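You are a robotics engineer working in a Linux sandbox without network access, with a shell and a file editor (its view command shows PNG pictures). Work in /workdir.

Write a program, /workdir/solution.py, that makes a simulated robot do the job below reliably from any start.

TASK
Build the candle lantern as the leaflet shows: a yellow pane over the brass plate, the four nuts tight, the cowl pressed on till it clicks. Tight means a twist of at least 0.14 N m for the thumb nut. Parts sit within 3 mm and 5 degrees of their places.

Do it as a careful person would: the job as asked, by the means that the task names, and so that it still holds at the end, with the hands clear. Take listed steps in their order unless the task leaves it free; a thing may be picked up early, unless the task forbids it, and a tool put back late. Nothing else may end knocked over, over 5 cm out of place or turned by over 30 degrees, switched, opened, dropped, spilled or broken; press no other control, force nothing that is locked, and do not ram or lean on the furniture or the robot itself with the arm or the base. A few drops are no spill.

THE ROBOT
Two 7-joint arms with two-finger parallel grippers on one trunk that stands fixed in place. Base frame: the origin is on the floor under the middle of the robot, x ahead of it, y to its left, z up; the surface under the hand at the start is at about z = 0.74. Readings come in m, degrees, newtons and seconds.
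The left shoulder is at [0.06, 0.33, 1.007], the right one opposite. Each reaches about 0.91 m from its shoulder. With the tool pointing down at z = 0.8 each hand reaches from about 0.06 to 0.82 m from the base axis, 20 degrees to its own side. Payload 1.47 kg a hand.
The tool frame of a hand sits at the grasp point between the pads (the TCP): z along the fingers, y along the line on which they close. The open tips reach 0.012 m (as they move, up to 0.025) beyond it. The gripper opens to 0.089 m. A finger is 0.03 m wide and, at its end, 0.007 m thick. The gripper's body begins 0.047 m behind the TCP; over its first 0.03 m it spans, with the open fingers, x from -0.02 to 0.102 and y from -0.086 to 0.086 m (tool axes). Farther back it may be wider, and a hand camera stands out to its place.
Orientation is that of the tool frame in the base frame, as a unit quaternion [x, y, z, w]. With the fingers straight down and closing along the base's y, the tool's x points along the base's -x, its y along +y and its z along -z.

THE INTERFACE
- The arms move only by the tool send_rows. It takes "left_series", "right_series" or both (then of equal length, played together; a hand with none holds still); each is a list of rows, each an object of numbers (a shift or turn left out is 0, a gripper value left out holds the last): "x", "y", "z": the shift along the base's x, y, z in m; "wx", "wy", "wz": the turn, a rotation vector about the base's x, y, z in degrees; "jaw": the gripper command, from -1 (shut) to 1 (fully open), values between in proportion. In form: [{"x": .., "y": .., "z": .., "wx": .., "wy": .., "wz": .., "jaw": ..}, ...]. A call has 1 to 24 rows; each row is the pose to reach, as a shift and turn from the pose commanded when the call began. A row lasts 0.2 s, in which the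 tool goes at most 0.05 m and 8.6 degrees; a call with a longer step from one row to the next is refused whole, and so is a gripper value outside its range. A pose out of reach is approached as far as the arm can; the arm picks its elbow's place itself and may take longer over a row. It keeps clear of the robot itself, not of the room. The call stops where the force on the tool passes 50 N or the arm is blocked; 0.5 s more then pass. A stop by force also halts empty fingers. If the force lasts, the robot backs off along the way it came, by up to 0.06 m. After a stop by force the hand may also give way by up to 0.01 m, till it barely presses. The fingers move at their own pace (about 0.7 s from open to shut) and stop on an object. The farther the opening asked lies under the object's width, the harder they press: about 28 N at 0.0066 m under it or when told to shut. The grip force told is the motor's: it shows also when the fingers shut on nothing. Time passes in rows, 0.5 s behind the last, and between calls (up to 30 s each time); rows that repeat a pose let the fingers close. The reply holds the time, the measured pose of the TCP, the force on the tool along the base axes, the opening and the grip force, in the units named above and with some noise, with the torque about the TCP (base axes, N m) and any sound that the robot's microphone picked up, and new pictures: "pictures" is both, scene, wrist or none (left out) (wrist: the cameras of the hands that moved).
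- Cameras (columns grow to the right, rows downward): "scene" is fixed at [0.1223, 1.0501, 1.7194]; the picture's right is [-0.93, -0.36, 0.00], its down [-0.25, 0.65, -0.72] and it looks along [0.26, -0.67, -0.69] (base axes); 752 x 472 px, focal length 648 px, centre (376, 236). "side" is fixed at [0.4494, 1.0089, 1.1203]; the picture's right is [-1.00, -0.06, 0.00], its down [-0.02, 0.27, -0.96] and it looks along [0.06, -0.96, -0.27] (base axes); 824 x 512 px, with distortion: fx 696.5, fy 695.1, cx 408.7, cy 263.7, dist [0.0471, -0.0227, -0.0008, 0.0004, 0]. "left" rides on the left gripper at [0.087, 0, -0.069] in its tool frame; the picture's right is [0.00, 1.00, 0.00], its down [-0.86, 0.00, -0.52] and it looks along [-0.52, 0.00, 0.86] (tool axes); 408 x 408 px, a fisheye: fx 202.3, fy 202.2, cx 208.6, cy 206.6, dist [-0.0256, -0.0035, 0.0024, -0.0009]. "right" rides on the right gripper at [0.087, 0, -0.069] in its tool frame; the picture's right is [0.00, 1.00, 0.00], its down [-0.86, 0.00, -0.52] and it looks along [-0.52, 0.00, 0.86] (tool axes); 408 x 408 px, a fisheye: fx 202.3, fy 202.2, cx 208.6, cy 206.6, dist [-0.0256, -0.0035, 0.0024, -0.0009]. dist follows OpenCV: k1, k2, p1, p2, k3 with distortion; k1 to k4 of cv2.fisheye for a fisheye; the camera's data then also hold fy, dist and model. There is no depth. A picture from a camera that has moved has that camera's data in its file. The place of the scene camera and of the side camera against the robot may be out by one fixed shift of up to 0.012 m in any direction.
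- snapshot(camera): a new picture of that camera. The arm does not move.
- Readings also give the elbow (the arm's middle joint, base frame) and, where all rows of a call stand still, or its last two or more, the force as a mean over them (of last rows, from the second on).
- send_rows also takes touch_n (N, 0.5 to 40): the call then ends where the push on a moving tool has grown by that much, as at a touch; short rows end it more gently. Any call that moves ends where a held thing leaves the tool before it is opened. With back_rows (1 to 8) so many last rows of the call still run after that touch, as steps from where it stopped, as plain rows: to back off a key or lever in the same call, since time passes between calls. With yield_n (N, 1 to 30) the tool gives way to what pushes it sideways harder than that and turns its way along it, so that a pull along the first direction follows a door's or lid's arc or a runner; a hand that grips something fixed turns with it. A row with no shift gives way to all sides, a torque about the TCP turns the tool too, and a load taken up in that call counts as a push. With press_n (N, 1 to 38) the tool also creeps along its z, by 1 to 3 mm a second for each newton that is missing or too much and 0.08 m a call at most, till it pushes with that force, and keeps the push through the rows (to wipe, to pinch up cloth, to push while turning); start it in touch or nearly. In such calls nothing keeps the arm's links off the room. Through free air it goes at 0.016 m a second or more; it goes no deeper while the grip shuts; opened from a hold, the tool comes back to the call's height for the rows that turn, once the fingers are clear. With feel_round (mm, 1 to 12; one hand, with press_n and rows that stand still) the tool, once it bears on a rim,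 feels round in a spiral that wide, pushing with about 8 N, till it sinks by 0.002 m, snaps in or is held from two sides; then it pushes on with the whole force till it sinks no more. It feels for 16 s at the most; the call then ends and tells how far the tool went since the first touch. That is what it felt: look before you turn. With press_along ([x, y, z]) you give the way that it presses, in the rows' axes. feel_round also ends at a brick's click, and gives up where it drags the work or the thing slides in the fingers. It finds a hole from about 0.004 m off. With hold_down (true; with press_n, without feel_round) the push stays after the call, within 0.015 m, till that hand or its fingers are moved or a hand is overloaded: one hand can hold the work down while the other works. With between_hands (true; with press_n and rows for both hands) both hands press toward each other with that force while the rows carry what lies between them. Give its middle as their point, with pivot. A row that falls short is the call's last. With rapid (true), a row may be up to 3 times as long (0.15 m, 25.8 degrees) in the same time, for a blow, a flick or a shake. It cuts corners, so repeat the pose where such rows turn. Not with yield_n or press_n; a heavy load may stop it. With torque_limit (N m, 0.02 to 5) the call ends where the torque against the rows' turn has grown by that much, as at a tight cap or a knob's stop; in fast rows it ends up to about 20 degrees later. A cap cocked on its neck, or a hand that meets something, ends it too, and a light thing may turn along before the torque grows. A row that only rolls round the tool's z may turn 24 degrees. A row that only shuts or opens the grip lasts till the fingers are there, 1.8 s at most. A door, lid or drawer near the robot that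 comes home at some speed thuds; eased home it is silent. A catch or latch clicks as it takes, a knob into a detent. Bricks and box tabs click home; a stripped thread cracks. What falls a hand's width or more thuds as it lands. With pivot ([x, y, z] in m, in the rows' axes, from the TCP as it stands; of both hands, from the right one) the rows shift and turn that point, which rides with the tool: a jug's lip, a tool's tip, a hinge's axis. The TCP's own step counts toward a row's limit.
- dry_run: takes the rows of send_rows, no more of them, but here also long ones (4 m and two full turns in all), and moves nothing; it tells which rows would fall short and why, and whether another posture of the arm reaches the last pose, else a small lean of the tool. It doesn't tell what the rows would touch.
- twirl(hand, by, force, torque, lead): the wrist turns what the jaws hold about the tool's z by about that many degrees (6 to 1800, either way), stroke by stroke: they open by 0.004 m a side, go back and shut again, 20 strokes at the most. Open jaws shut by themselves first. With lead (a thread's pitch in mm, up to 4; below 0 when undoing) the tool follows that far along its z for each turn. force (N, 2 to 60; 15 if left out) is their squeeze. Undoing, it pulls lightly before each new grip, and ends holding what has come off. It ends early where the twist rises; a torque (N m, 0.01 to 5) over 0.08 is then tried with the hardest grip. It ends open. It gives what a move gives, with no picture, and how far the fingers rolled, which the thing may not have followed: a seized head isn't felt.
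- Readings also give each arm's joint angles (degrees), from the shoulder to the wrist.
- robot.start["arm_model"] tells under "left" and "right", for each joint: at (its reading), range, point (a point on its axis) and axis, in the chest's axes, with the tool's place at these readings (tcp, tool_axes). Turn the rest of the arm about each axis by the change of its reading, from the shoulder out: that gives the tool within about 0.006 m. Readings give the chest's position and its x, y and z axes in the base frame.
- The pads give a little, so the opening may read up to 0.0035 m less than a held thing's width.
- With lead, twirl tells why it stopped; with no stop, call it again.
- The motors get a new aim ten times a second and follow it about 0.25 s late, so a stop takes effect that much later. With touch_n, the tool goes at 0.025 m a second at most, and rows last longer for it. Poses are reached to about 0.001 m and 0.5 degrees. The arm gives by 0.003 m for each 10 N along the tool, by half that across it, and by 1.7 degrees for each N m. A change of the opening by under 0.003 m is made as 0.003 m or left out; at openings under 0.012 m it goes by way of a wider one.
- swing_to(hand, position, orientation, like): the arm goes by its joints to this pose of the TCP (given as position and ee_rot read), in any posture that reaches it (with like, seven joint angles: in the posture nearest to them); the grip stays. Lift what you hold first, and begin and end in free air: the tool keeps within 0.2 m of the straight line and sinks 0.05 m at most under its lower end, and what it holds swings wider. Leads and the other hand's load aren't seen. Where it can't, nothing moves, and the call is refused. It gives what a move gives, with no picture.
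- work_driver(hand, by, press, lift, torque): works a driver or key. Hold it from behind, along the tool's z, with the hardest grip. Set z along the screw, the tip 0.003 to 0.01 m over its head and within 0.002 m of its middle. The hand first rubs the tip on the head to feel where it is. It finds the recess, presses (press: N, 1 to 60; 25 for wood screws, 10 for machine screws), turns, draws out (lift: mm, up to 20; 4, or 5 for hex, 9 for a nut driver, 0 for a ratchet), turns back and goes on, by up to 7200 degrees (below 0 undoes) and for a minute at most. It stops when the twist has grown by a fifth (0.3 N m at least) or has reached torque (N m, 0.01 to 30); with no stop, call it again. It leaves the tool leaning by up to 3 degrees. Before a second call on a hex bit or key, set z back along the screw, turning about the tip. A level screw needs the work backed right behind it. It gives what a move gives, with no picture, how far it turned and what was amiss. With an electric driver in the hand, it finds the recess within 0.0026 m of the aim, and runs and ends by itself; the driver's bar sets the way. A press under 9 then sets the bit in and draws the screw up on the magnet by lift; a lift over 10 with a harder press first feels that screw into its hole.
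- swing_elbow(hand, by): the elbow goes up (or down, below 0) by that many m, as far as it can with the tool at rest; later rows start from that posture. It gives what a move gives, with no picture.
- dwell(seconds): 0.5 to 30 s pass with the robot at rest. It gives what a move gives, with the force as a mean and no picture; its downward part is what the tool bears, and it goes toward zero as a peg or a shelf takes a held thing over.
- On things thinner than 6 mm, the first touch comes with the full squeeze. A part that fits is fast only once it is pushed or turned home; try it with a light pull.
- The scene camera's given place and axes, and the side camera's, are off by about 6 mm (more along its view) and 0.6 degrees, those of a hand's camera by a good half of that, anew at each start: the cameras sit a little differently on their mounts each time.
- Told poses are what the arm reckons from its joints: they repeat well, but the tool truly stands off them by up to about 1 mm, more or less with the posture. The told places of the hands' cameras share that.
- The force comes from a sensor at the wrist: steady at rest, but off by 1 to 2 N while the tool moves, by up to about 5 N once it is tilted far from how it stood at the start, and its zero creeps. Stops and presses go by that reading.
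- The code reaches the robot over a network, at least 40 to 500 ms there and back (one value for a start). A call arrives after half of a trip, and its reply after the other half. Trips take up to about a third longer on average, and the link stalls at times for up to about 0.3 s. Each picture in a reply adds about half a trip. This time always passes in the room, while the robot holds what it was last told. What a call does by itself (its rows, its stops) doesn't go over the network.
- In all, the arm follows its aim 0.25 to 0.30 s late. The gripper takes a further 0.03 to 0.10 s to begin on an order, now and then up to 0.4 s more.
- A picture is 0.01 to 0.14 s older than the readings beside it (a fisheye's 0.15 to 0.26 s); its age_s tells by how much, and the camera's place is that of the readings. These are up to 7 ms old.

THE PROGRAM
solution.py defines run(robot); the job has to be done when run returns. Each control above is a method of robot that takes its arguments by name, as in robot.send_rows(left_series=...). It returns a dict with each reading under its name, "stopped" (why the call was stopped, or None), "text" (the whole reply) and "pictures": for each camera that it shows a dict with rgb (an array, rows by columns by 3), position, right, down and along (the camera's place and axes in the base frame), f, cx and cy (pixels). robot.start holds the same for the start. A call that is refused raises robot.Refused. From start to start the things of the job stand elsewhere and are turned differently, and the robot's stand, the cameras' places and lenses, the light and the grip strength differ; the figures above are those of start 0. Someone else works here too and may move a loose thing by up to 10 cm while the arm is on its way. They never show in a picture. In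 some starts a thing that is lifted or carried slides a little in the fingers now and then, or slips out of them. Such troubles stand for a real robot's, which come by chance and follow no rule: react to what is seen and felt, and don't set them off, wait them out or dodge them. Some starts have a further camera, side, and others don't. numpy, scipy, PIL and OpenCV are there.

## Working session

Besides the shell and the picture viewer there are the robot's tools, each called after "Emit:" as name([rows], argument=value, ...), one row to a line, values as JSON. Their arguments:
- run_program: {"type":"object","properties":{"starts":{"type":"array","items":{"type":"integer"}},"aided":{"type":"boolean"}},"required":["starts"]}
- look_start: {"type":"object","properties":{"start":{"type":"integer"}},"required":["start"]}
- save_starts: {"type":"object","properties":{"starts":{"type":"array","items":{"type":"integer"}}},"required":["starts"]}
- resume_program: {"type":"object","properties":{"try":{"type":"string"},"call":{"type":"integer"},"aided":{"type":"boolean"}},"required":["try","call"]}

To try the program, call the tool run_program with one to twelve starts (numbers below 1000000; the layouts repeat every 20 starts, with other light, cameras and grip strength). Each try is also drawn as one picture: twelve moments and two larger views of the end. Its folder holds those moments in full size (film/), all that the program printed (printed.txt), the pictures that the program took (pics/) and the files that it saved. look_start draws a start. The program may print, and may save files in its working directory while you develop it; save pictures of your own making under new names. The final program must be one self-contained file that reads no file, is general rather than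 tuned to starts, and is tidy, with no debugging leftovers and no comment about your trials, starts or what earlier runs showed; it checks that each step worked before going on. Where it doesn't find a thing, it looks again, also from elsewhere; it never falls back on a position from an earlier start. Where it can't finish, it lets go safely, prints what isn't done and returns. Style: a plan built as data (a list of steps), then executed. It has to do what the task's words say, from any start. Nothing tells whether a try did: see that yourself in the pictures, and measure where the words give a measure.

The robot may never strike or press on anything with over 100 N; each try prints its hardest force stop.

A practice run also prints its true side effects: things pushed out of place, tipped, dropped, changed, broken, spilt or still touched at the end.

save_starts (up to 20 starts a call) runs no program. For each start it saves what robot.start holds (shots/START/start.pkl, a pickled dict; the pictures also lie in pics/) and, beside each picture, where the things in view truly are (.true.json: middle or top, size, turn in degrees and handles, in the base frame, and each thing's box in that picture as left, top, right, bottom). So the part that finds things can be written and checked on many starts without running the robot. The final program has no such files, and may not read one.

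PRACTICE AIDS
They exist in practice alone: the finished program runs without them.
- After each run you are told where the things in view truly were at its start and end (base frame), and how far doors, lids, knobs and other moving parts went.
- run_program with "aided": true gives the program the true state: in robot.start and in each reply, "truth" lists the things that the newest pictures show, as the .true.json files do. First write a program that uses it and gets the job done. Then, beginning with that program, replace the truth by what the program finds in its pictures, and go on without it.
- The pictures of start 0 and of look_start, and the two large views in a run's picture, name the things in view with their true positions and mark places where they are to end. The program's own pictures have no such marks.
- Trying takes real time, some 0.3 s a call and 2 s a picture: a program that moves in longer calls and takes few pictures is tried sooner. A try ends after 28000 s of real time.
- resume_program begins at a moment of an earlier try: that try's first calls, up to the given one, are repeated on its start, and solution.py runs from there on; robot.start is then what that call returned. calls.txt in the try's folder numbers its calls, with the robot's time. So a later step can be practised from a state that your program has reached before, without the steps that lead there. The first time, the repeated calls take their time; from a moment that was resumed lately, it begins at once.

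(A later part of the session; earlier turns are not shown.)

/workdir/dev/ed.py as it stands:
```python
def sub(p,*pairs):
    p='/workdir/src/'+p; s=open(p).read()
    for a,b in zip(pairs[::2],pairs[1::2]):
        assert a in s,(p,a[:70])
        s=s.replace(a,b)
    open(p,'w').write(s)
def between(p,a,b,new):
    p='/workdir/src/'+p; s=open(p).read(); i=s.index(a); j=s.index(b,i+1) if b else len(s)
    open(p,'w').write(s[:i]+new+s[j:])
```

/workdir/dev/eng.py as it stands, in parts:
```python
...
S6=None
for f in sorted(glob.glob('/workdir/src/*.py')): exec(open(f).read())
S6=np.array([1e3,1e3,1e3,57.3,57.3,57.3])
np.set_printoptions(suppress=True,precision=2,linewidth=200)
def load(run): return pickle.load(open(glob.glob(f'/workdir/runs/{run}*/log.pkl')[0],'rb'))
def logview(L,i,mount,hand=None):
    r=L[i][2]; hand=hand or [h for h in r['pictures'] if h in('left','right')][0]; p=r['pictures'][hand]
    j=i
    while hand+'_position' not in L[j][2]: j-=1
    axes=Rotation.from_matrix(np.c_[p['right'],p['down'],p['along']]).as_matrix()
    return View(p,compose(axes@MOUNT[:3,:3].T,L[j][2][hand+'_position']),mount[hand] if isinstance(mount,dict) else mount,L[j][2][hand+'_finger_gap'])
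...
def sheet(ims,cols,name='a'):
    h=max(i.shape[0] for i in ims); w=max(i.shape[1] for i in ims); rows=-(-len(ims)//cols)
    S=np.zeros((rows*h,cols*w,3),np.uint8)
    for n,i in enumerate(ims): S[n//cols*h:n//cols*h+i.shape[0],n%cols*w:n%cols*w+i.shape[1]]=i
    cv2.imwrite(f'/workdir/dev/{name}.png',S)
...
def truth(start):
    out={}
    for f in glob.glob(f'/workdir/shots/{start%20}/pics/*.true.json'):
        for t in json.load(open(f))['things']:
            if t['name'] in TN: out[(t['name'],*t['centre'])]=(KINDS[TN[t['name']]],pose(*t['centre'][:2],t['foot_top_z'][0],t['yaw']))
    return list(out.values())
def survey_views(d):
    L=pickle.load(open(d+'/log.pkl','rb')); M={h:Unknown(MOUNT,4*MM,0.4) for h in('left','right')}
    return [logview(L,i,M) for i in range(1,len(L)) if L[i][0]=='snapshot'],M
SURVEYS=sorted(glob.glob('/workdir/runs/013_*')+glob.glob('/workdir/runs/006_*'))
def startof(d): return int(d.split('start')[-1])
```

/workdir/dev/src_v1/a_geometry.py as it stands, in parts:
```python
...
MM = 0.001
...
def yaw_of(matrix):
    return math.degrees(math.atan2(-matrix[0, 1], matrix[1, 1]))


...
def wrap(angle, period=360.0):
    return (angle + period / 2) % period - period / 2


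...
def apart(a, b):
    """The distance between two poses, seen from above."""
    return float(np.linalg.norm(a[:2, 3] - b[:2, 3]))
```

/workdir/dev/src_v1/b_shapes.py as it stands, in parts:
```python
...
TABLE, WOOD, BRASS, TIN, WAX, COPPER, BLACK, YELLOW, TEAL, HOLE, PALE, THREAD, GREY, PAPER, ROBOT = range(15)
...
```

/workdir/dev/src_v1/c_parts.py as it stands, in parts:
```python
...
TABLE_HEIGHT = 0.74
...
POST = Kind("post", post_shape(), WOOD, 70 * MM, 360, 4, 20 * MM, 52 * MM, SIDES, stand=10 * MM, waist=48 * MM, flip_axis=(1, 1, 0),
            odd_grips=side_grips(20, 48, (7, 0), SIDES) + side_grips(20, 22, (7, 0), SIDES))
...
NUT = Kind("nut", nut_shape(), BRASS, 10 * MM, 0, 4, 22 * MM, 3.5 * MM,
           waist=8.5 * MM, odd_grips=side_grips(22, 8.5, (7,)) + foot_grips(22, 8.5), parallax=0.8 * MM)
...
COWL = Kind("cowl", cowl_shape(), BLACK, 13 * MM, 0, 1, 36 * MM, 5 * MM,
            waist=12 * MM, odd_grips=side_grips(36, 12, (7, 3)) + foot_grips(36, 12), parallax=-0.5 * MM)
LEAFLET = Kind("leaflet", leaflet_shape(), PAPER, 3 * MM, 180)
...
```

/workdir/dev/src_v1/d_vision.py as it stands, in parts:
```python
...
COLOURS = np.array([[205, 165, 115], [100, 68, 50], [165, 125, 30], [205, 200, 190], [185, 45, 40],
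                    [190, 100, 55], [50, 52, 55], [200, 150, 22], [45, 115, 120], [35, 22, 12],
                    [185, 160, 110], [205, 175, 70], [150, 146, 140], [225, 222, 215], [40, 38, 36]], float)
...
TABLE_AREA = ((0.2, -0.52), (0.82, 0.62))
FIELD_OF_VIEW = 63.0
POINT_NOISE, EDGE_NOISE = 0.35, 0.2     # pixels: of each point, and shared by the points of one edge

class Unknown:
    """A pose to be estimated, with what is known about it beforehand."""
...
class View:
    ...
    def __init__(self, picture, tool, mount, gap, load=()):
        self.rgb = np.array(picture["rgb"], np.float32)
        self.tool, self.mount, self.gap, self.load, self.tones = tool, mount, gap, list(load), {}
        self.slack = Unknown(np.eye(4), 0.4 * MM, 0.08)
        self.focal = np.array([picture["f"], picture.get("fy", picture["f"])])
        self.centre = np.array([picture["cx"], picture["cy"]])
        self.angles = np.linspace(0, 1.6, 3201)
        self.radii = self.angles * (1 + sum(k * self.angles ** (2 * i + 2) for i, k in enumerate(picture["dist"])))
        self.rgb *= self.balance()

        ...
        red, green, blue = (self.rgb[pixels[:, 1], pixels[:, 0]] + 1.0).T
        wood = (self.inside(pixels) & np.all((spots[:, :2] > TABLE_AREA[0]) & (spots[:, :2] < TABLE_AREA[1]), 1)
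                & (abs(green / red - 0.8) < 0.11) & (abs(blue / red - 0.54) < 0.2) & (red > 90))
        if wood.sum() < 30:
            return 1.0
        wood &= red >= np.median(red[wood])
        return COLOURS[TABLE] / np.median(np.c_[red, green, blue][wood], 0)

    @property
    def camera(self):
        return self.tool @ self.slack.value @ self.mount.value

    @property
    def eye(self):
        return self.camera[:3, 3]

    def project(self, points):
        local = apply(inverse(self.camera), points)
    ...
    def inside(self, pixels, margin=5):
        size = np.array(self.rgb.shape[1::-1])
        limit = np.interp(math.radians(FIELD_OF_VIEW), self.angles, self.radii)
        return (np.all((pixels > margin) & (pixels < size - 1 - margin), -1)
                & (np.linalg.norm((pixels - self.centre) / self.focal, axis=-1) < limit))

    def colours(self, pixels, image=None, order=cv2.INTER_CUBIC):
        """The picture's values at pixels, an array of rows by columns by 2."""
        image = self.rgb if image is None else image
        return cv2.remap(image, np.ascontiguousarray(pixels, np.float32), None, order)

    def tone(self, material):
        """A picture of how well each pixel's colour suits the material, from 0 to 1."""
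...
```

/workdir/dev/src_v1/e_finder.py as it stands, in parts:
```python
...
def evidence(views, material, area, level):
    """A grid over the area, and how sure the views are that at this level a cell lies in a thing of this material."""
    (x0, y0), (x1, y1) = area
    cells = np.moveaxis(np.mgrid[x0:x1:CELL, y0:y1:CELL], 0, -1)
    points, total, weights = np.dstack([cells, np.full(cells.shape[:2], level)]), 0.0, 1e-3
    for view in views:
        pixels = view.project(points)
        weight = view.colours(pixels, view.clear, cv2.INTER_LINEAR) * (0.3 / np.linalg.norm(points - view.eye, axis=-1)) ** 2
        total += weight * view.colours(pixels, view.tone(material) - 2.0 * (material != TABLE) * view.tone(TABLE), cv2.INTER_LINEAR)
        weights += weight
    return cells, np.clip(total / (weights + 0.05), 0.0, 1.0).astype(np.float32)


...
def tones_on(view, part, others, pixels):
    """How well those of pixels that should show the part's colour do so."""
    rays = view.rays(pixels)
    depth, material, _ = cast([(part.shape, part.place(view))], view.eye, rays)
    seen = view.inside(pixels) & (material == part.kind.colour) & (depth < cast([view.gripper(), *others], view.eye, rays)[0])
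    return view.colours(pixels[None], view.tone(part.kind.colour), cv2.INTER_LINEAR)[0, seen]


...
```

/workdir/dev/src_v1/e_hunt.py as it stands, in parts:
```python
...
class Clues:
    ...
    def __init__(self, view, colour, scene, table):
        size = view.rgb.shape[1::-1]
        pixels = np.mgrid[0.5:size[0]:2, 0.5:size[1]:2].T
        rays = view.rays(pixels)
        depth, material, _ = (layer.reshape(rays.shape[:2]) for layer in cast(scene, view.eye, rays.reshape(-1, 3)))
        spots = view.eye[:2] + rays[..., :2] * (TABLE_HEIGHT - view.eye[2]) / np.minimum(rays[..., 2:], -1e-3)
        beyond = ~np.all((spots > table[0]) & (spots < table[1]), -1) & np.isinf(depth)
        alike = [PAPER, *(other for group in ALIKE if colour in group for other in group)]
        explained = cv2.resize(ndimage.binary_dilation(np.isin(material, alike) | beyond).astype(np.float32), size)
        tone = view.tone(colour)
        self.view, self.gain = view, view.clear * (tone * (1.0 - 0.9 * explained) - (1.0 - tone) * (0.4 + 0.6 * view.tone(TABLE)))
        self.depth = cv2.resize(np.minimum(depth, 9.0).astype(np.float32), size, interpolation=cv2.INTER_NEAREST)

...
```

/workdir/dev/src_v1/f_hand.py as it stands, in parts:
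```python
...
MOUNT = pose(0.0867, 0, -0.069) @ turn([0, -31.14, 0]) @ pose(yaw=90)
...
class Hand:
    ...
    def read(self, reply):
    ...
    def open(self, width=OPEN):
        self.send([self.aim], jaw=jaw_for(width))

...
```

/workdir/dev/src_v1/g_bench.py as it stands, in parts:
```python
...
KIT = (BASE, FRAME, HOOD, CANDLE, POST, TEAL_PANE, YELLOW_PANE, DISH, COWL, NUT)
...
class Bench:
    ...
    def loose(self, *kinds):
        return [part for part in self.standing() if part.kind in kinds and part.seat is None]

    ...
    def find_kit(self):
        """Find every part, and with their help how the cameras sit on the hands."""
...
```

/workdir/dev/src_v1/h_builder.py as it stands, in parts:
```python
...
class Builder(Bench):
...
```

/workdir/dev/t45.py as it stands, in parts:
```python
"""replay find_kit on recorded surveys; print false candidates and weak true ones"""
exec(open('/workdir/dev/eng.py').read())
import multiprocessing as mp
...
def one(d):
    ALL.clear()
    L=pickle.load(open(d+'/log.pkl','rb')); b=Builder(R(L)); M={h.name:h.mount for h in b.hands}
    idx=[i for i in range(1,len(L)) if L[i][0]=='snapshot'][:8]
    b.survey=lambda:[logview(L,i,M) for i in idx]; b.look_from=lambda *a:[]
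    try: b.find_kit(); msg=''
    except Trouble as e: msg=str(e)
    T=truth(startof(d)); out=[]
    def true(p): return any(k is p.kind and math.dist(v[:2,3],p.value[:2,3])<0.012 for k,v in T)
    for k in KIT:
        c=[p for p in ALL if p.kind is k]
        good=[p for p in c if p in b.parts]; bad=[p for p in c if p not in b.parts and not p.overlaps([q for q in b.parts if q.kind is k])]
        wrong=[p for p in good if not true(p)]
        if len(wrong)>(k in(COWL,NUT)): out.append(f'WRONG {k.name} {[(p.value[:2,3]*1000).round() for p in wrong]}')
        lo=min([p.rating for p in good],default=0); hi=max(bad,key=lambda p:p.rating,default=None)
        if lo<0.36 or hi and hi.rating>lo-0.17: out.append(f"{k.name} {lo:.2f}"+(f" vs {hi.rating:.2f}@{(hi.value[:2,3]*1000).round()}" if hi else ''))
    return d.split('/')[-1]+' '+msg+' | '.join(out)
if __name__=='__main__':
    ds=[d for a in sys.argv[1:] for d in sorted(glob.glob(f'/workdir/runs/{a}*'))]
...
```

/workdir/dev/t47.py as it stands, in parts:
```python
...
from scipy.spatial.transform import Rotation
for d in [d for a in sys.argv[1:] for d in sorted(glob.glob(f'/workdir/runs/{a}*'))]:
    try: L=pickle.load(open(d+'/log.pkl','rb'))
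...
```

```bash
cd /workdir; cat > dev/t48.py <<'E'
"""replay find_kit on recorded surveys with the pictures scaled: t48.py gainL gainR runs..."""
import sys,os
SRC=os.environ.get('SRC','src')
exec(open('/workdir/dev/eng.py').read().replace('/workdir/src/',f'/workdir/{SRC}/'))
import multiprocessing as mp
G={'left':float(sys.argv[1]),'right':float(sys.argv[2])}
class R:
    def __init__(s,L): s.start=L[0][2]
    class Refused(Exception): pass
    def swing_to(s,**k): raise s.Refused
def one(d):
    L=pickle.load(open(d+'/log.pkl','rb')); b=Builder(R(L)); M={h.name:h.mount for h in b.hands}
    idx=[i for i in range(1,len(L)) if L[i][0]=='snapshot'][:8]
    rng=np.random.default_rng(0)
    for i in idx:
        for c,p in L[i][2]['pictures'].items():
            a=np.asarray(p['rgb'],float)*G[c]
            if G[c]!=1: p['rgb']=np.clip(np.minimum(a,255)+rng.normal(0,1.5,a.shape),0,255).astype(np.uint8)
    b.survey=lambda:[logview(L,i,M) for i in idx]; b.look_from=lambda *a:[]
    try: b.find_kit(); msg=''
    except Trouble as e: msg=str(e)
    T=truth(startof(d)); out=[]; errs=[]
    def err(p): return min([math.dist(v[:2,3],p.value[:2,3]) for k,v in T if k is p.kind],default=1)
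    for k in KIT:
        good=[p for p in b.parts if p.kind is k]
        wrong=[p for p in good if err(p)>0.012]; errs+=[err(p) for p in good if err(p)<=0.012]
        if len(wrong)>(k in(COWL,NUT)): out.append(f'WRONG {k.name}')
    if not any(p.kind is LEAFLET for p in b.parts): out.append('no leaflet')
    gw=sum(abs(wrap(yaw_of(p.value)-yaw_of(min((v for k,v in T if k is POST),key=lambda v:apart(v,p.value)))))>20 for p in b.loose(POST)) if not msg else 0
    if gw: out.append(f'grooves {gw}')
    return d.split('start')[-1]+f" e{max(errs)*1e3:.1f} r{min(p.rating for p in b.loose(*KIT)):.2f} t{np.round(b.table[0],2)} "+msg+' '.join(out)
if __name__=='__main__':
    ds=[d for a in sys.argv[3:] for d in sorted(glob.glob(f'/workdir/runs/{a}*'))]
    with mp.Pool(2) as p: print(G,' | '.join(p.map(one,ds)),flush=True)
E
time python dev/t48.py 1 1 029; python dev/t48.py 1.7 1 029;  python dev/t48.py 1 1.7 029; python dev/t48.py 0.55 0.55 029
```

```text
{'left': 1.0, 'right': 1.0} 155 e1.6 r0.43 t[ 0.18 -0.51]  | 160 e1.4 r0.33 t[ 0.28 -0.51]  | 161 e3.4 r0.30 t[ 0.24 -0.58]  | 162 e1.5 r0.37 t[ 0.23 -0.56]  | 163 e1.4 r0.34 t[ 0.24 -0.58]  | 165 e1.3 r0.37 t[ 0.23 -0.58]  | 166 e3.5 r0.32 t[ 0.24 -0.58]  | 167 e1.1 r0.37 t[ 0.23 -0.58]  | 168 e1.6 r0.24 t[ 0.24 -0.58]  | 170 e2.4 r0.26 t[ 0.27 -0.51]  | 174 e1.7 r0.40 t[ 0.18 -0.58]  | 175 e2.6 r0.37 t[ 0.18 -0.51] 
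{'left': 1.7, 'right': 1.0} 155 e1.5 r0.27 t[ 0.18 -0.51] not found: yellow pane | 160 e1.7 r0.22 t[ 0.28 -0.51]  | 161 e2.8 r0.27 t[ 0.24 -0.58] not found: post, yellow paneWRONG post WRONG teal pane | 162 e1.9 r0.26 t[ 0.23 -0.56]  | 163 e2.0 r0.37 t[ 0.28 -0.58] not found: teal pane, yellow pane | 165 e2.6 r0.21 t[ 0.23 -0.58] not found: yellow pane | 166 e3.7 r0.20 t[ 0.28 -0.58] not found: teal pane, yellow pane | 167 e1.1 r0.24 t[ 0.23 -0.58] not found: teal pane, yellow pane | 168 e1.7 r0.21 t[ 0.26 -0.58]  | 170 e2.4 r0.21 t[ 0.27 -0.51]  | 174 e9.4 r0.25 t[ 0.18 -0.58] grooves 1 | 175 e3.2 r0.26 t[ 0.18 -0.51] 
{'left': 1.0, 'right': 1.7} 155 e1.7 r0.20 t[0.18 0.05]  | 160 e1.9 r0.23 t[ 0.28 -0.51]  | 161 e5.1 r0.30 t[ 0.27 -0.05] WRONG nut | 162 e2.4 r0.26 t[ 0.23 -0.56]  | 163 e1.6 r0.30 t[0.28 0.07]  | 165 e1.4 r0.24 t[ 0.23 -0.58]  | 166 e3.0 r0.31 t[ 0.28 -0.58]  | 167 e1.2 r0.34 t[ 0.23 -0.58] not found: nut | 168 e2.4 r0.25 t[0.28 0.08] not found: cowl, nut | 170 e2.2 r0.32 t[ 0.32 -0.51] WRONG teal pane | 174 e1.9 r0.22 t[ 0.18 -0.58] not found: nut | 175 e2.5 r0.27 t[ 0.18 -0.51] 
{'left': 0.55, 'right': 0.55} 155 e1.6 r0.24 t[ 0.18 -0.51]  | 160 e1.5 r0.33 t[ 0.28 -0.51]  | 161 e2.3 r0.30 t[ 0.26 -0.58]  | 162 e1.4 r0.36 t[ 0.23 -0.56]  | 163 e3.4 r0.34 t[ 0.25 -0.58]  | 165 e1.4 r0.36 t[ 0.23 -0.58]  | 166 e3.2 r0.33 t[ 0.28 -0.58]  | 167 e1.2 r0.35 t[ 0.23 -0.58]  | 168 e1.3 r0.25 t[ 0.28 -0.58]  | 170 e2.6 r0.27 t[ 0.31 -0.51]  | 174 e1.7 r0.41 t[ 0.18 -0.58]  | 175 e2.5 r0.35 t[ 0.18 -0.51] 
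real	1m32.505s
user	2m54.230s
sys	0m2.898s
```

```bash
cd /workdir; cat dev/ed.py; cat > /tmp/e1.py <<'E'
exec(open('/workdir/dev/ed.py').read())
between('d_vision.py','        self.rgb *= self.balance()','    @property\n    def camera(self):','''        spots = self.table_pixels()
        self.unclip(spots)
        self.rgb *= self.balance(spots)

    def table_pixels(self):
        """The rows and columns of some pixels that look towards the table."""
        pixels = np.mgrid[8:self.rgb.shape[1]:6, 8:self.rgb.shape[0]:6].reshape(2, -1).T
        rays = self.rays(pixels)
        spots = self.eye + rays * ((TABLE_HEIGHT - self.eye[2]) / np.minimum(rays[:, 2], -1e-3))[:, None]
        towards = self.inside(pixels) & np.all((spots[:, :2] > TABLE_AREA[0]) & (spots[:, :2] < TABLE_AREA[1]), 1)
        return tuple(pixels[towards].T[::-1])

    def unclip(self, spots):
        """Where the table is overexposed, tell its green from its blue and its red from its green."""
        known = self.rgb[..., 2] < CLIPPED - 8
        for channel in (1, 0):
            light = self.rgb[..., channel]
            cut = known & (light > CLIPPED)
            if cut[spots].sum() > 0.2 * len(spots[0]):
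                guess = self.rgb[..., channel + 1] * COLOURS[TABLE, channel] / COLOURS[TABLE, channel + 1]
                light[:] = np.where(cut, np.maximum(light, guess), np.where(known, light, light))
            else:
                known &= ~cut

    def balance(self, spots):
        """The gain for each colour that gives the table its usual colour."""
        red, green, blue = (self.rgb[spots] + 1.0).T
        wood = (abs(green / red - 0.8) < 0.11) & (abs(blue / red - 0.54) < 0.2) & (red > 90)
        if wood.sum() < 30:
            return 1.0
        wood &= red >= np.median(red[wood])
        return COLOURS[TABLE] / np.median(np.c_[red, green, blue][wood], 0)

''')
sub('d_vision.py','FIELD_OF_VIEW = 63.0\n','FIELD_OF_VIEW, CLIPPED = 63.0, 248\n')
E
python /tmp/e1.py; sed -n '/^class View/,/def camera/p' src/d_vision.py; python dev/t48.py 1.7 1 029;  python dev/t48.py 1 1.7 029
```

```text
def sub(p,*pairs):
    p='/workdir/src/'+p; s=open(p).read()
    for a,b in zip(pairs[::2],pairs[1::2]):
        assert a in s,(p,a[:70])
        s=s.replace(a,b)
    open(p,'w').write(s)
def between(p,a,b,new):
    p='/workdir/src/'+p; s=open(p).read(); i=s.index(a); j=s.index(b,i+1) if b else len(s)
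    open(p,'w').write(s[:i]+new+s[j:])
class View:
    """One picture of a hand camera, with the tool's pose and the camera's mount on it."""

    def __init__(self, picture, tool, mount, gap, load=()):
        self.rgb = np.array(picture["rgb"], np.float32)
        self.tool, self.mount, self.gap, self.load, self.tones = tool, mount, gap, list(load), {}
        self.slack = Unknown(np.eye(4), 0.4 * MM, 0.08)
        self.focal = np.array([picture["f"], picture.get("fy", picture["f"])])
        self.centre = np.array([picture["cx"], picture["cy"]])
        self.angles = np.linspace(0, 1.6, 3201)
        self.radii = self.angles * (1 + sum(k * self.angles ** (2 * i + 2) for i, k in enumerate(picture["dist"])))
        spots = self.table_pixels()
        self.unclip(spots)
        self.rgb *= self.balance(spots)

    def table_pixels(self):
        """The rows and columns of some pixels that look towards the table."""
        pixels = np.mgrid[8:self.rgb.shape[1]:6, 8:self.rgb.shape[0]:6].reshape(2, -1).T
        rays = self.rays(pixels)
        spots = self.eye + rays * ((TABLE_HEIGHT - self.eye[2]) / np.minimum(rays[:, 2], -1e-3))[:, None]
        towards = self.inside(pixels) & np.all((spots[:, :2] > TABLE_AREA[0]) & (spots[:, :2] < TABLE_AREA[1]), 1)
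        return tuple(pixels[towards].T[::-1])

    def unclip(self, spots):
        """Where the table is overexposed, tell its green from its blue and its red from its green."""
        known = self.rgb[..., 2] < CLIPPED - 8
        for channel in (1, 0):
            light = self.rgb[..., channel]
            cut = known & (light > CLIPPED)
            if cut[spots].sum() > 0.2 * len(spots[0]):
                guess = self.rgb[..., channel + 1] * COLOURS[TABLE, channel] / COLOURS[TABLE, channel + 1]
                light[:] = np.where(cut, np.maximum(light, guess), np.where(known, light, light))
            else:
                known &= ~cut

    def balance(self, spots):
        """The gain for each colour that gives the table its usual colour."""
        red, green, blue = (self.rgb[spots] + 1.0).T
        wood = (abs(green / red - 0.8) < 0.11) & (abs(blue / red - 0.54) < 0.2) & (red > 90)
        if wood.sum() < 30:
            return 1.0
        wood &= red >= np.median(red[wood])
        return COLOURS[TABLE] / np.median(np.c_[red, green, blue][wood], 0)

    @property
    def camera(self):
{'left': 1.7, 'right': 1.0} 155 e1.8 r0.42 t[ 0.18 -0.51]  | 160 e1.4 r0.37 t[ 0.28 -0.51]  | 161 e2.3 r0.34 t[ 0.24 -0.58] WRONG nut | 162 e1.5 r0.36 t[ 0.23 -0.56]  | 163 e3.3 r0.32 t[ 0.24 -0.58]  | 165 e1.4 r0.35 t[ 0.23 -0.58]  | 166 e3.6 r0.31 t[ 0.24 -0.58]  | 167 e11.8 r0.22 t[ 0.23 -0.58]  | 168 e1.6 r0.24 t[ 0.24 -0.58]  | 170 e2.5 r0.25 t[ 0.27 -0.51]  | 174 e1.6 r0.38 t[ 0.18 -0.58]  | 175 e2.6 r0.36 t[ 0.18 -0.51] 
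{'left': 1.0, 'right': 1.7} 155 e1.6 r0.22 t[ 0.18 -0.51] not found: nut | 160 e3.0 r0.33 t[ 0.28 -0.51]  | 161 e2.3 r0.30 t[ 0.24 -0.58] WRONG nut | 162 e1.5 r0.37 t[ 0.23 -0.56] not found: nut | 163 e1.3 r0.34 t[ 0.24 -0.58] not found: nut | 165 e1.3 r0.34 t[ 0.23 -0.58] not found: nut, nut | 166 e2.6 r0.33 t[ 0.24 -0.58]  | 167 e1.2 r0.35 t[ 0.23 -0.58] not found: nut | 168 e2.3 r0.24 t[ 0.24 -0.58] not found: nut | 170 e2.2 r0.26 t[ 0.27 -0.51] WRONG teal pane | 174 e1.6 r0.24 t[ 0.18 -0.58] not found: nut | 175 e2.5 r0.21 t[ 0.18 -0.51] 
```

```bash
cd /workdir; cat > /tmp/t.py <<'E'
import sys
exec(open('/workdir/dev/eng.py').read())
ims=[]
for run in sys.argv[1:]:
    L=load(run); M={h:Unknown(MOUNT,4*MM,0.4) for h in('left','right')}
    idx=[i for i in range(1,len(L)) if L[i][0]=='snapshot'][4:8]
    for i in idx:
        p=L[i][2]['pictures']['right']; p['rgb']=np.minimum(np.asarray(p['rgb'],float)*1.7,255).astype(np.uint8)
    V=[logview(L,i,M) for i in idx]
    ims+=[v.rgb[:,:,::-1].clip(0,255).astype(np.uint8) for v in V]
    ims+=[(np.dstack([v.tone(GREY),v.tone(TABLE)*0.5,v.tone(BRASS)])*255).astype(np.uint8) for v in V]
sheet(ims,4)
E
python /tmp/t.py 029_start165 029_start155
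```

```text
(no output)
```

View /workdir/dev/a.png

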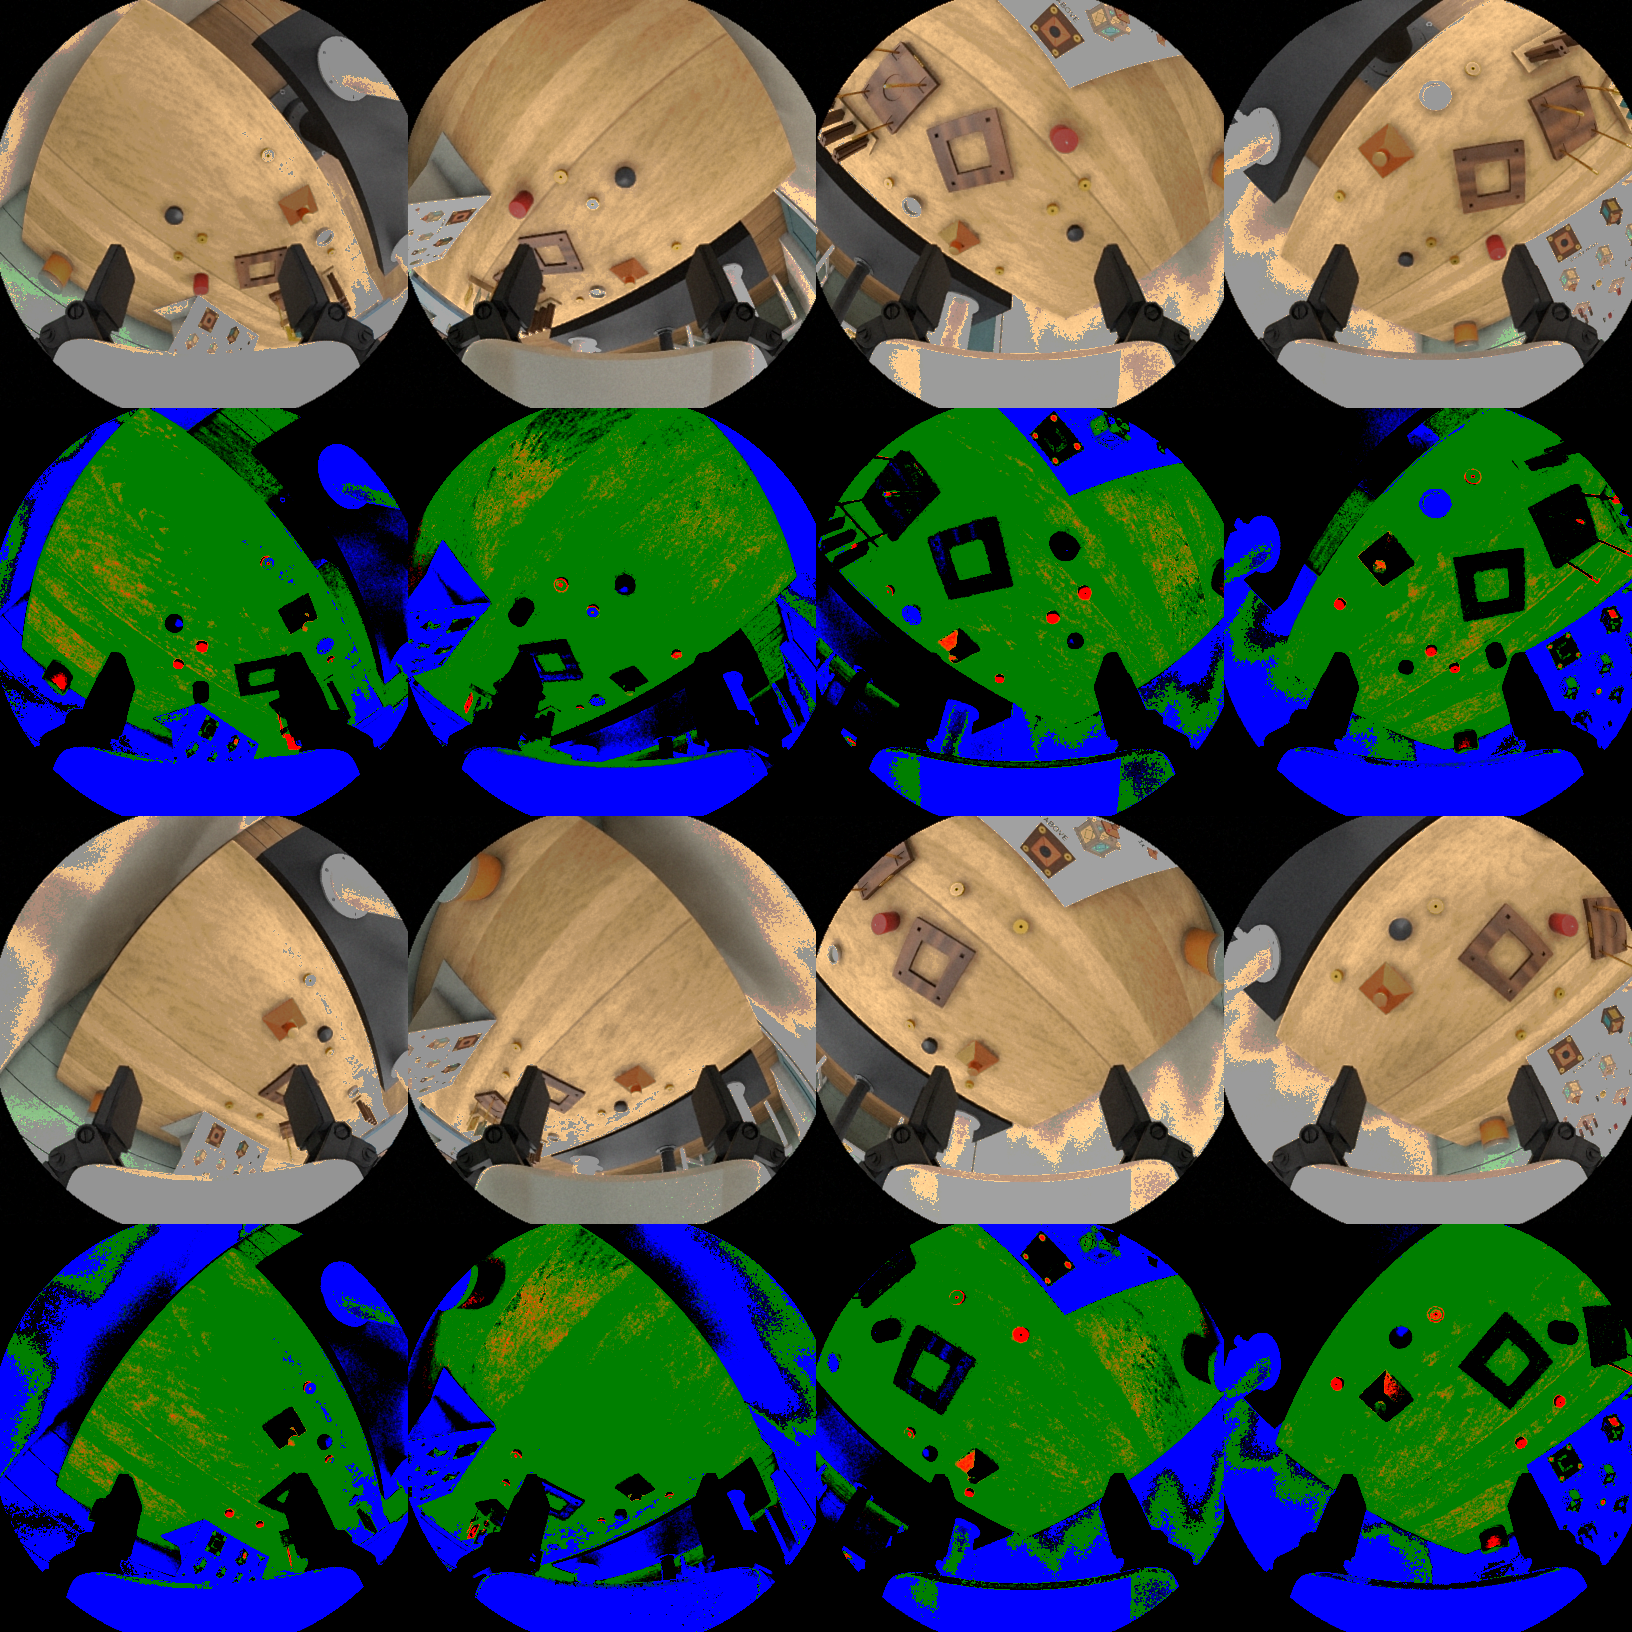

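```bash
cd /workdir; cat > /tmp/e2.py <<'E'
exec(open('/workdir/dev/ed.py').read())
between('d_vision.py','        self.unclip(spots)','    def table_pixels','''        self.sound = 1.0 - self.unclip(spots).astype(np.float32)       # 0 where the colour is only a guess
        self.rgb *= self.balance(spots)

''')
between('d_vision.py','    def unclip(self','    def balance','''    def unclip(self, spots):
        """If the table is overexposed, tell its green from its blue and its red from its green; returns where green is made up."""
        known, filled = self.rgb[..., 2] < CLIPPED - 8, []
        for channel in (1, 0):
            light = self.rgb[..., channel]
            cut = known & (light > CLIPPED)
            filled.append(cut & (cut[spots].sum() > 0.2 * len(spots[0])))
            guess = self.rgb[..., channel + 1] * COLOURS[TABLE, channel] / COLOURS[TABLE, channel + 1]
            light[:] = np.maximum(light, guess * filled[-1])
            known &= filled[-1] | ~cut
        return filled[0]

''')
sub('d_vision.py','& (red > 90)','& (red > 75)')
sub('e_finder.py','''        total += weight * view.colours(pixels, view.tone(material) - 2.0 * (material != TABLE) * view.tone(TABLE), cv2.INTER_LINEAR)
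''','''        bare = (material != TABLE) * view.tone(TABLE) * view.sound
        total += weight * view.colours(pixels, view.tone(material) - 2.0 * bare, cv2.INTER_LINEAR)
''','''    return view.colours(pixels[None], view.tone(part.kind.colour), cv2.INTER_LINEAR)[0, seen]''','''    tones, sound = (view.colours(pixels[None], image, cv2.INTER_LINEAR)[0, seen] for image in (view.tone(part.kind.colour), view.sound))
    return np.maximum(tones, 0.5 * (1.0 - sound))''')
sub('e_hunt.py','''        tone = view.tone(colour)
        self.view, self.gain = view, view.clear * (tone * (1.0 - 0.9 * explained) - (1.0 - tone) * (0.4 + 0.6 * view.tone(TABLE)))
''','''        tone, bare = view.tone(colour), view.tone(TABLE) * view.sound
        self.view, self.gain = view, view.clear * (tone * (1.0 - 0.9 * explained) - (1.0 - tone) * (0.4 + 0.6 * bare))
''')
E
python /tmp/e2.py; python dev/t48.py 1.7 1 029;  python dev/t48.py 1 1.7 029; python dev/t48.py 1.4 1.4 029
```

```text
{'left': 1.7, 'right': 1.0} 155 e1.9 r0.41 t[ 0.18 -0.51]  | 160 e1.3 r0.33 t[ 0.28 -0.51]  | 161 e2.3 r0.36 t[ 0.24 -0.58]  | 162 e1.5 r0.37 t[ 0.23 -0.56]  | 163 e3.3 r0.30 t[ 0.23 -0.58]  | 165 e1.6 r0.33 t[ 0.23 -0.58]  | 166 e3.5 r0.31 t[ 0.24 -0.58]  | 167 e11.7 r0.22 t[ 0.23 -0.58]  | 168 e1.6 r0.24 t[ 0.24 -0.58]  | 170 e2.6 r0.26 t[ 0.27 -0.51]  | 174 e1.6 r0.38 t[ 0.18 -0.58]  | 175 e2.3 r0.36 t[ 0.18 -0.51] 
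{'left': 1.0, 'right': 1.7} 155 e1.6 r0.33 t[ 0.18 -0.51]  | 160 e2.6 r0.34 t[ 0.28 -0.51]  | 161 e2.3 r0.31 t[ 0.24 -0.58]  | 162 e1.5 r0.37 t[ 0.23 -0.56]  | 163 e1.4 r0.35 t[ 0.24 -0.58]  | 165 e1.2 r0.36 t[ 0.23 -0.58]  | 166 e2.6 r0.32 t[ 0.24 -0.58]  | 167 e1.2 r0.37 t[ 0.23 -0.58]  | 168 e2.3 r0.25 t[ 0.24 -0.58]  | 170 e2.2 r0.27 t[ 0.27 -0.51] WRONG teal pane | 174 e1.6 r0.27 t[ 0.18 -0.58]  | 175 e2.5 r0.38 t[ 0.18 -0.51] 
{'left': 1.4, 'right': 1.4} 155 e1.7 r0.33 t[ 0.18 -0.51]  | 160 e1.4 r0.34 t[ 0.28 -0.51]  | 161 e2.3 r0.30 t[ 0.24 -0.58]  | 162 e1.5 r0.38 t[ 0.23 -0.56]  | 163 e3.2 r0.31 t[ 0.24 -0.58]  | 165 e1.8 r0.32 t[ 0.23 -0.58]  | 166 e3.5 r0.30 t[ 0.28 -0.58]  | 167 e1.1 r0.33 t[ 0.23 -0.58]  | 168 e2.1 r0.25 t[ 0.28 -0.58]  | 170 e2.5 r0.25 t[ 0.31 -0.51]  | 174 e1.7 r0.31 t[ 0.18 -0.58]  | 175 e2.7 r0.37 t[ 0.18 -0.51] 
```

```bash
cd /workdir; cmp solution.py dev/final_v1.py && echo same-as-v1; diff -r dev/src_v1 src; python dev/t48.py 1 1 029; python dev/t48.py 1 1.7 028
```

```text
same-as-v1
diff -r dev/src_v1/d_vision.py src/d_vision.py
18c18
< FIELD_OF_VIEW = 63.0
---
> FIELD_OF_VIEW, CLIPPED = 63.0, 248
60c60,62
<         self.rgb *= self.balance()
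---
>         spots = self.table_pixels()
>         self.sound = 1.0 - self.unclip(spots).astype(np.float32)       # 0 where the colour is only a guess
>         self.rgb *= self.balance(spots)
62,63c64,65
<     def balance(self):
<         """The gain for each colour that gives the table its usual colour."""
---
>     def table_pixels(self):
>         """The rows and columns of some pixels that look towards the table."""
67,69c69,87
<         red, green, blue = (self.rgb[pixels[:, 1], pixels[:, 0]] + 1.0).T
<         wood = (self.inside(pixels) & np.all((spots[:, :2] > TABLE_AREA[0]) & (spots[:, :2] < TABLE_AREA[1]), 1)
<                 & (abs(green / red - 0.8) < 0.11) & (abs(blue / red - 0.54) < 0.2) & (red > 90))
---
>         towards = self.inside(pixels) & np.all((spots[:, :2] > TABLE_AREA[0]) & (spots[:, :2] < TABLE_AREA[1]), 1)
>         return tuple(pixels[towards].T[::-1])
> 
>     def unclip(self, spots):
>         """If the table is overexposed, tell its green from its blue and its red from its green; returns where green is made up."""
>         known, filled = self.rgb[..., 2] < CLIPPED - 8, []
>         for channel in (1, 0):
>             light = self.rgb[..., channel]
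>             cut = known & (light > CLIPPED)
>             filled.append(cut & (cut[spots].sum() > 0.2 * len(spots[0])))
>             guess = self.rgb[..., channel + 1] * COLOURS[TABLE, channel] / COLOURS[TABLE, channel + 1]
>             light[:] = np.maximum(light, guess * filled[-1])
>             known &= filled[-1] | ~cut
>         return filled[0]
> 
>     def balance(self, spots):
>         """The gain for each colour that gives the table its usual colour."""
>         red, green, blue = (self.rgb[spots] + 1.0).T
>         wood = (abs(green / red - 0.8) < 0.11) & (abs(blue / red - 0.54) < 0.2) & (red > 75)
diff -r dev/src_v1/e_finder.py src/e_finder.py
63c63,64
<         total += weight * view.colours(pixels, view.tone(material) - 2.0 * (material != TABLE) * view.tone(TABLE), cv2.INTER_LINEAR)
---
>         bare = (material != TABLE) * view.tone(TABLE) * view.sound
>         total += weight * view.colours(pixels, view.tone(material) - 2.0 * bare, cv2.INTER_LINEAR)
129c130,131
<     return view.colours(pixels[None], view.tone(part.kind.colour), cv2.INTER_LINEAR)[0, seen]
---
>     tones, sound = (view.colours(pixels[None], image, cv2.INTER_LINEAR)[0, seen] for image in (view.tone(part.kind.colour), view.sound))
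>     return np.maximum(tones, 0.5 * (1.0 - sound))
diff -r dev/src_v1/e_hunt.py src/e_hunt.py
22,23c22,23
<         tone = view.tone(colour)
<         self.view, self.gain = view, view.clear * (tone * (1.0 - 0.9 * explained) - (1.0 - tone) * (0.4 + 0.6 * view.tone(TABLE)))
---
>         tone, bare = view.tone(colour), view.tone(TABLE) * view.sound
>         self.view, self.gain = view, view.clear * (tone * (1.0 - 0.9 * explained) - (1.0 - tone) * (0.4 + 0.6 * bare))
{'left': 1.0, 'right': 1.0} 155 e1.6 r0.43 t[ 0.18 -0.51]  | 160 e1.4 r0.33 t[ 0.28 -0.51]  | 161 e5.2 r0.30 t[ 0.24 -0.58]  | 162 e1.5 r0.37 t[ 0.23 -0.56]  | 163 e1.5 r0.34 t[ 0.24 -0.58]  | 165 e1.5 r0.37 t[ 0.23 -0.58]  | 166 e3.5 r0.33 t[ 0.24 -0.58]  | 167 e1.1 r0.37 t[ 0.23 -0.58]  | 168 e1.5 r0.24 t[ 0.24 -0.58]  | 170 e2.3 r0.25 t[ 0.27 -0.51]  | 174 e1.7 r0.41 t[ 0.18 -0.58]  | 175 e2.6 r0.38 t[ 0.18 -0.51] 
{'left': 1.0, 'right': 1.7} 151 e3.2 r0.41 t[ 0.23 -0.56]  | 152 e3.2 r0.37 t[ 0.18 -0.58]  | 153 e2.0 r0.26 t[ 0.23 -0.58]  | 154 e2.3 r0.31 t[ 0.18 -0.58]  | 155 e1.8 r0.32 t[ 0.18 -0.51]  | 156 e1.4 r0.23 t[ 0.24 -0.58]  | 157 e1.1 r0.35 t[ 0.28 -0.51]  | 158 e2.8 r0.39 t[ 0.26 -0.56]  | 159 e8.9 r0.44 t[ 0.23 -0.58]  | 161 e2.0 r0.31 t[ 0.24 -0.58]  | 164 e1.5 r0.26 t[ 0.24 -0.58]  | 169 e1.2 r0.35 t[ 0.23 -0.56] 
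```

```bash
cd /workdir; python - <<'E'
exec(open('/workdir/dev/ed.py').read())
sub('d_vision.py','& (red > 75)','& (red > 90)')
E
cat > /tmp/t.py <<'E'
import sys
run,cam,kind=sys.argv[1:4]
exec(open('/workdir/dev/eng.py').read())
class R:
    def __init__(s,L): s.start=L[0][2]
    class Refused(Exception): pass
    def swing_to(s,**k): raise s.Refused
L=load(run); b=Builder(R(L)); M={h.name:h.mount for h in b.hands}
idx=[i for i in range(1,len(L)) if L[i][0]=='snapshot'][:8]
rng=np.random.default_rng(0)
for i in idx:
    for c,p in L[i][2]['pictures'].items():
        if c==cam: a=np.asarray(p['rgb'],float)*1.7; p['rgb']=np.clip(np.minimum(a,255)+rng.normal(0,1.5,a.shape),0,255).astype(np.uint8)
V=[logview(L,i,M) for i in idx]
ALL=[]; _p=polish
def polish(v,part,o,s=5*MM): ALL.append(part); return _p(v,part,o,s)
b.survey=lambda:V; b.look_from=lambda *a:[]
b.find_kit()
T=truth(int(run.split('start')[1]))
for p in ALL:
    e=min([math.dist(v[:2,3],p.value[:2,3]) for k,v in T if k is p.kind],default=1)
    if p.kind.name==kind or (p in b.parts and 0.005<e<0.012): print(p.kind.name,(p.value[:3,3]*1e3).round(),round(yaw_of(p.value)),'r',round(p.rating,2),'sup',round(p.support,2),p in b.parts,'err',round(e*1e3,1))
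E
python /tmp/t.py 029_start170 right "teal pane"; python /tmp/t.py 029_start167 left x; python /tmp/t.py 028_start159 right x
```

```text
Traceback (most recent call last):
  File "/tmp/t.py", line 8, in <module>
    L=load(run); b=Builder(R(L)); M={h.name:h.mount for h in b.hands}
  File "<string>", line 7, in load
IndexError: list index out of range
Traceback (most recent call last):
  File "/tmp/t.py", line 8, in <module>
    L=load(run); b=Builder(R(L)); M={h.name:h.mount for h in b.hands}
  File "<string>", line 7, in load
IndexError: list index out of range
Traceback (most recent call last):
  File "/tmp/t.py", line 8, in <module>
    L=load(run); b=Builder(R(L)); M={h.name:h.mount for h in b.hands}
  File "<string>", line 7, in load
IndexError: list index out of range
```

```bash
cd /workdir; sed -i 's/^run,cam,kind=/RUN,cam,KN=/; s/load(run)/load(RUN)/; s/int(run.split/int(RUN.split/; s/name==kind/name==KN/' /tmp/t.py; python /tmp/t.py 029_start170 right "teal pane"; python /tmp/t.py 029_start167 left x; python /tmp/t.py 028_start159 right x
```

```text
teal pane [559. 367. 748.] 84 r 0.25 sup 0.52 False err 0.8
teal pane [594. 363. 748.] 84 r 0.59 sup 0.78 True err 0.8
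teal pane [559. 366. 748.] 84 r 0.25 sup 0.51 False err 0.6
teal pane [558. 373. 748.] 84 r 0.18 sup 0.4 False err 7.4
teal pane [556. 338. 748.] -89 r 0.08 sup 0.2 False err 27.9
teal pane [559. 399. 748.] 90 r 0.07 sup 0.32 False err 33.1
teal pane [ 807. -536.  748.] -96 r 0.27 sup 0.36 True err 923.1
teal pane [555. 315. 748.] -92 r 0.03 sup 0.17 False err 51.2
teal pane [ 807. -549.  748.] 86 r 0.23 sup 0.51 False err 935.4
teal pane [475. 290. 748.] -56 r 0.23 sup 0.45 True err 11.7
yellow pane [472. 323. 748.] 55 r 0.47 sup 0.63 True err 8.9
```

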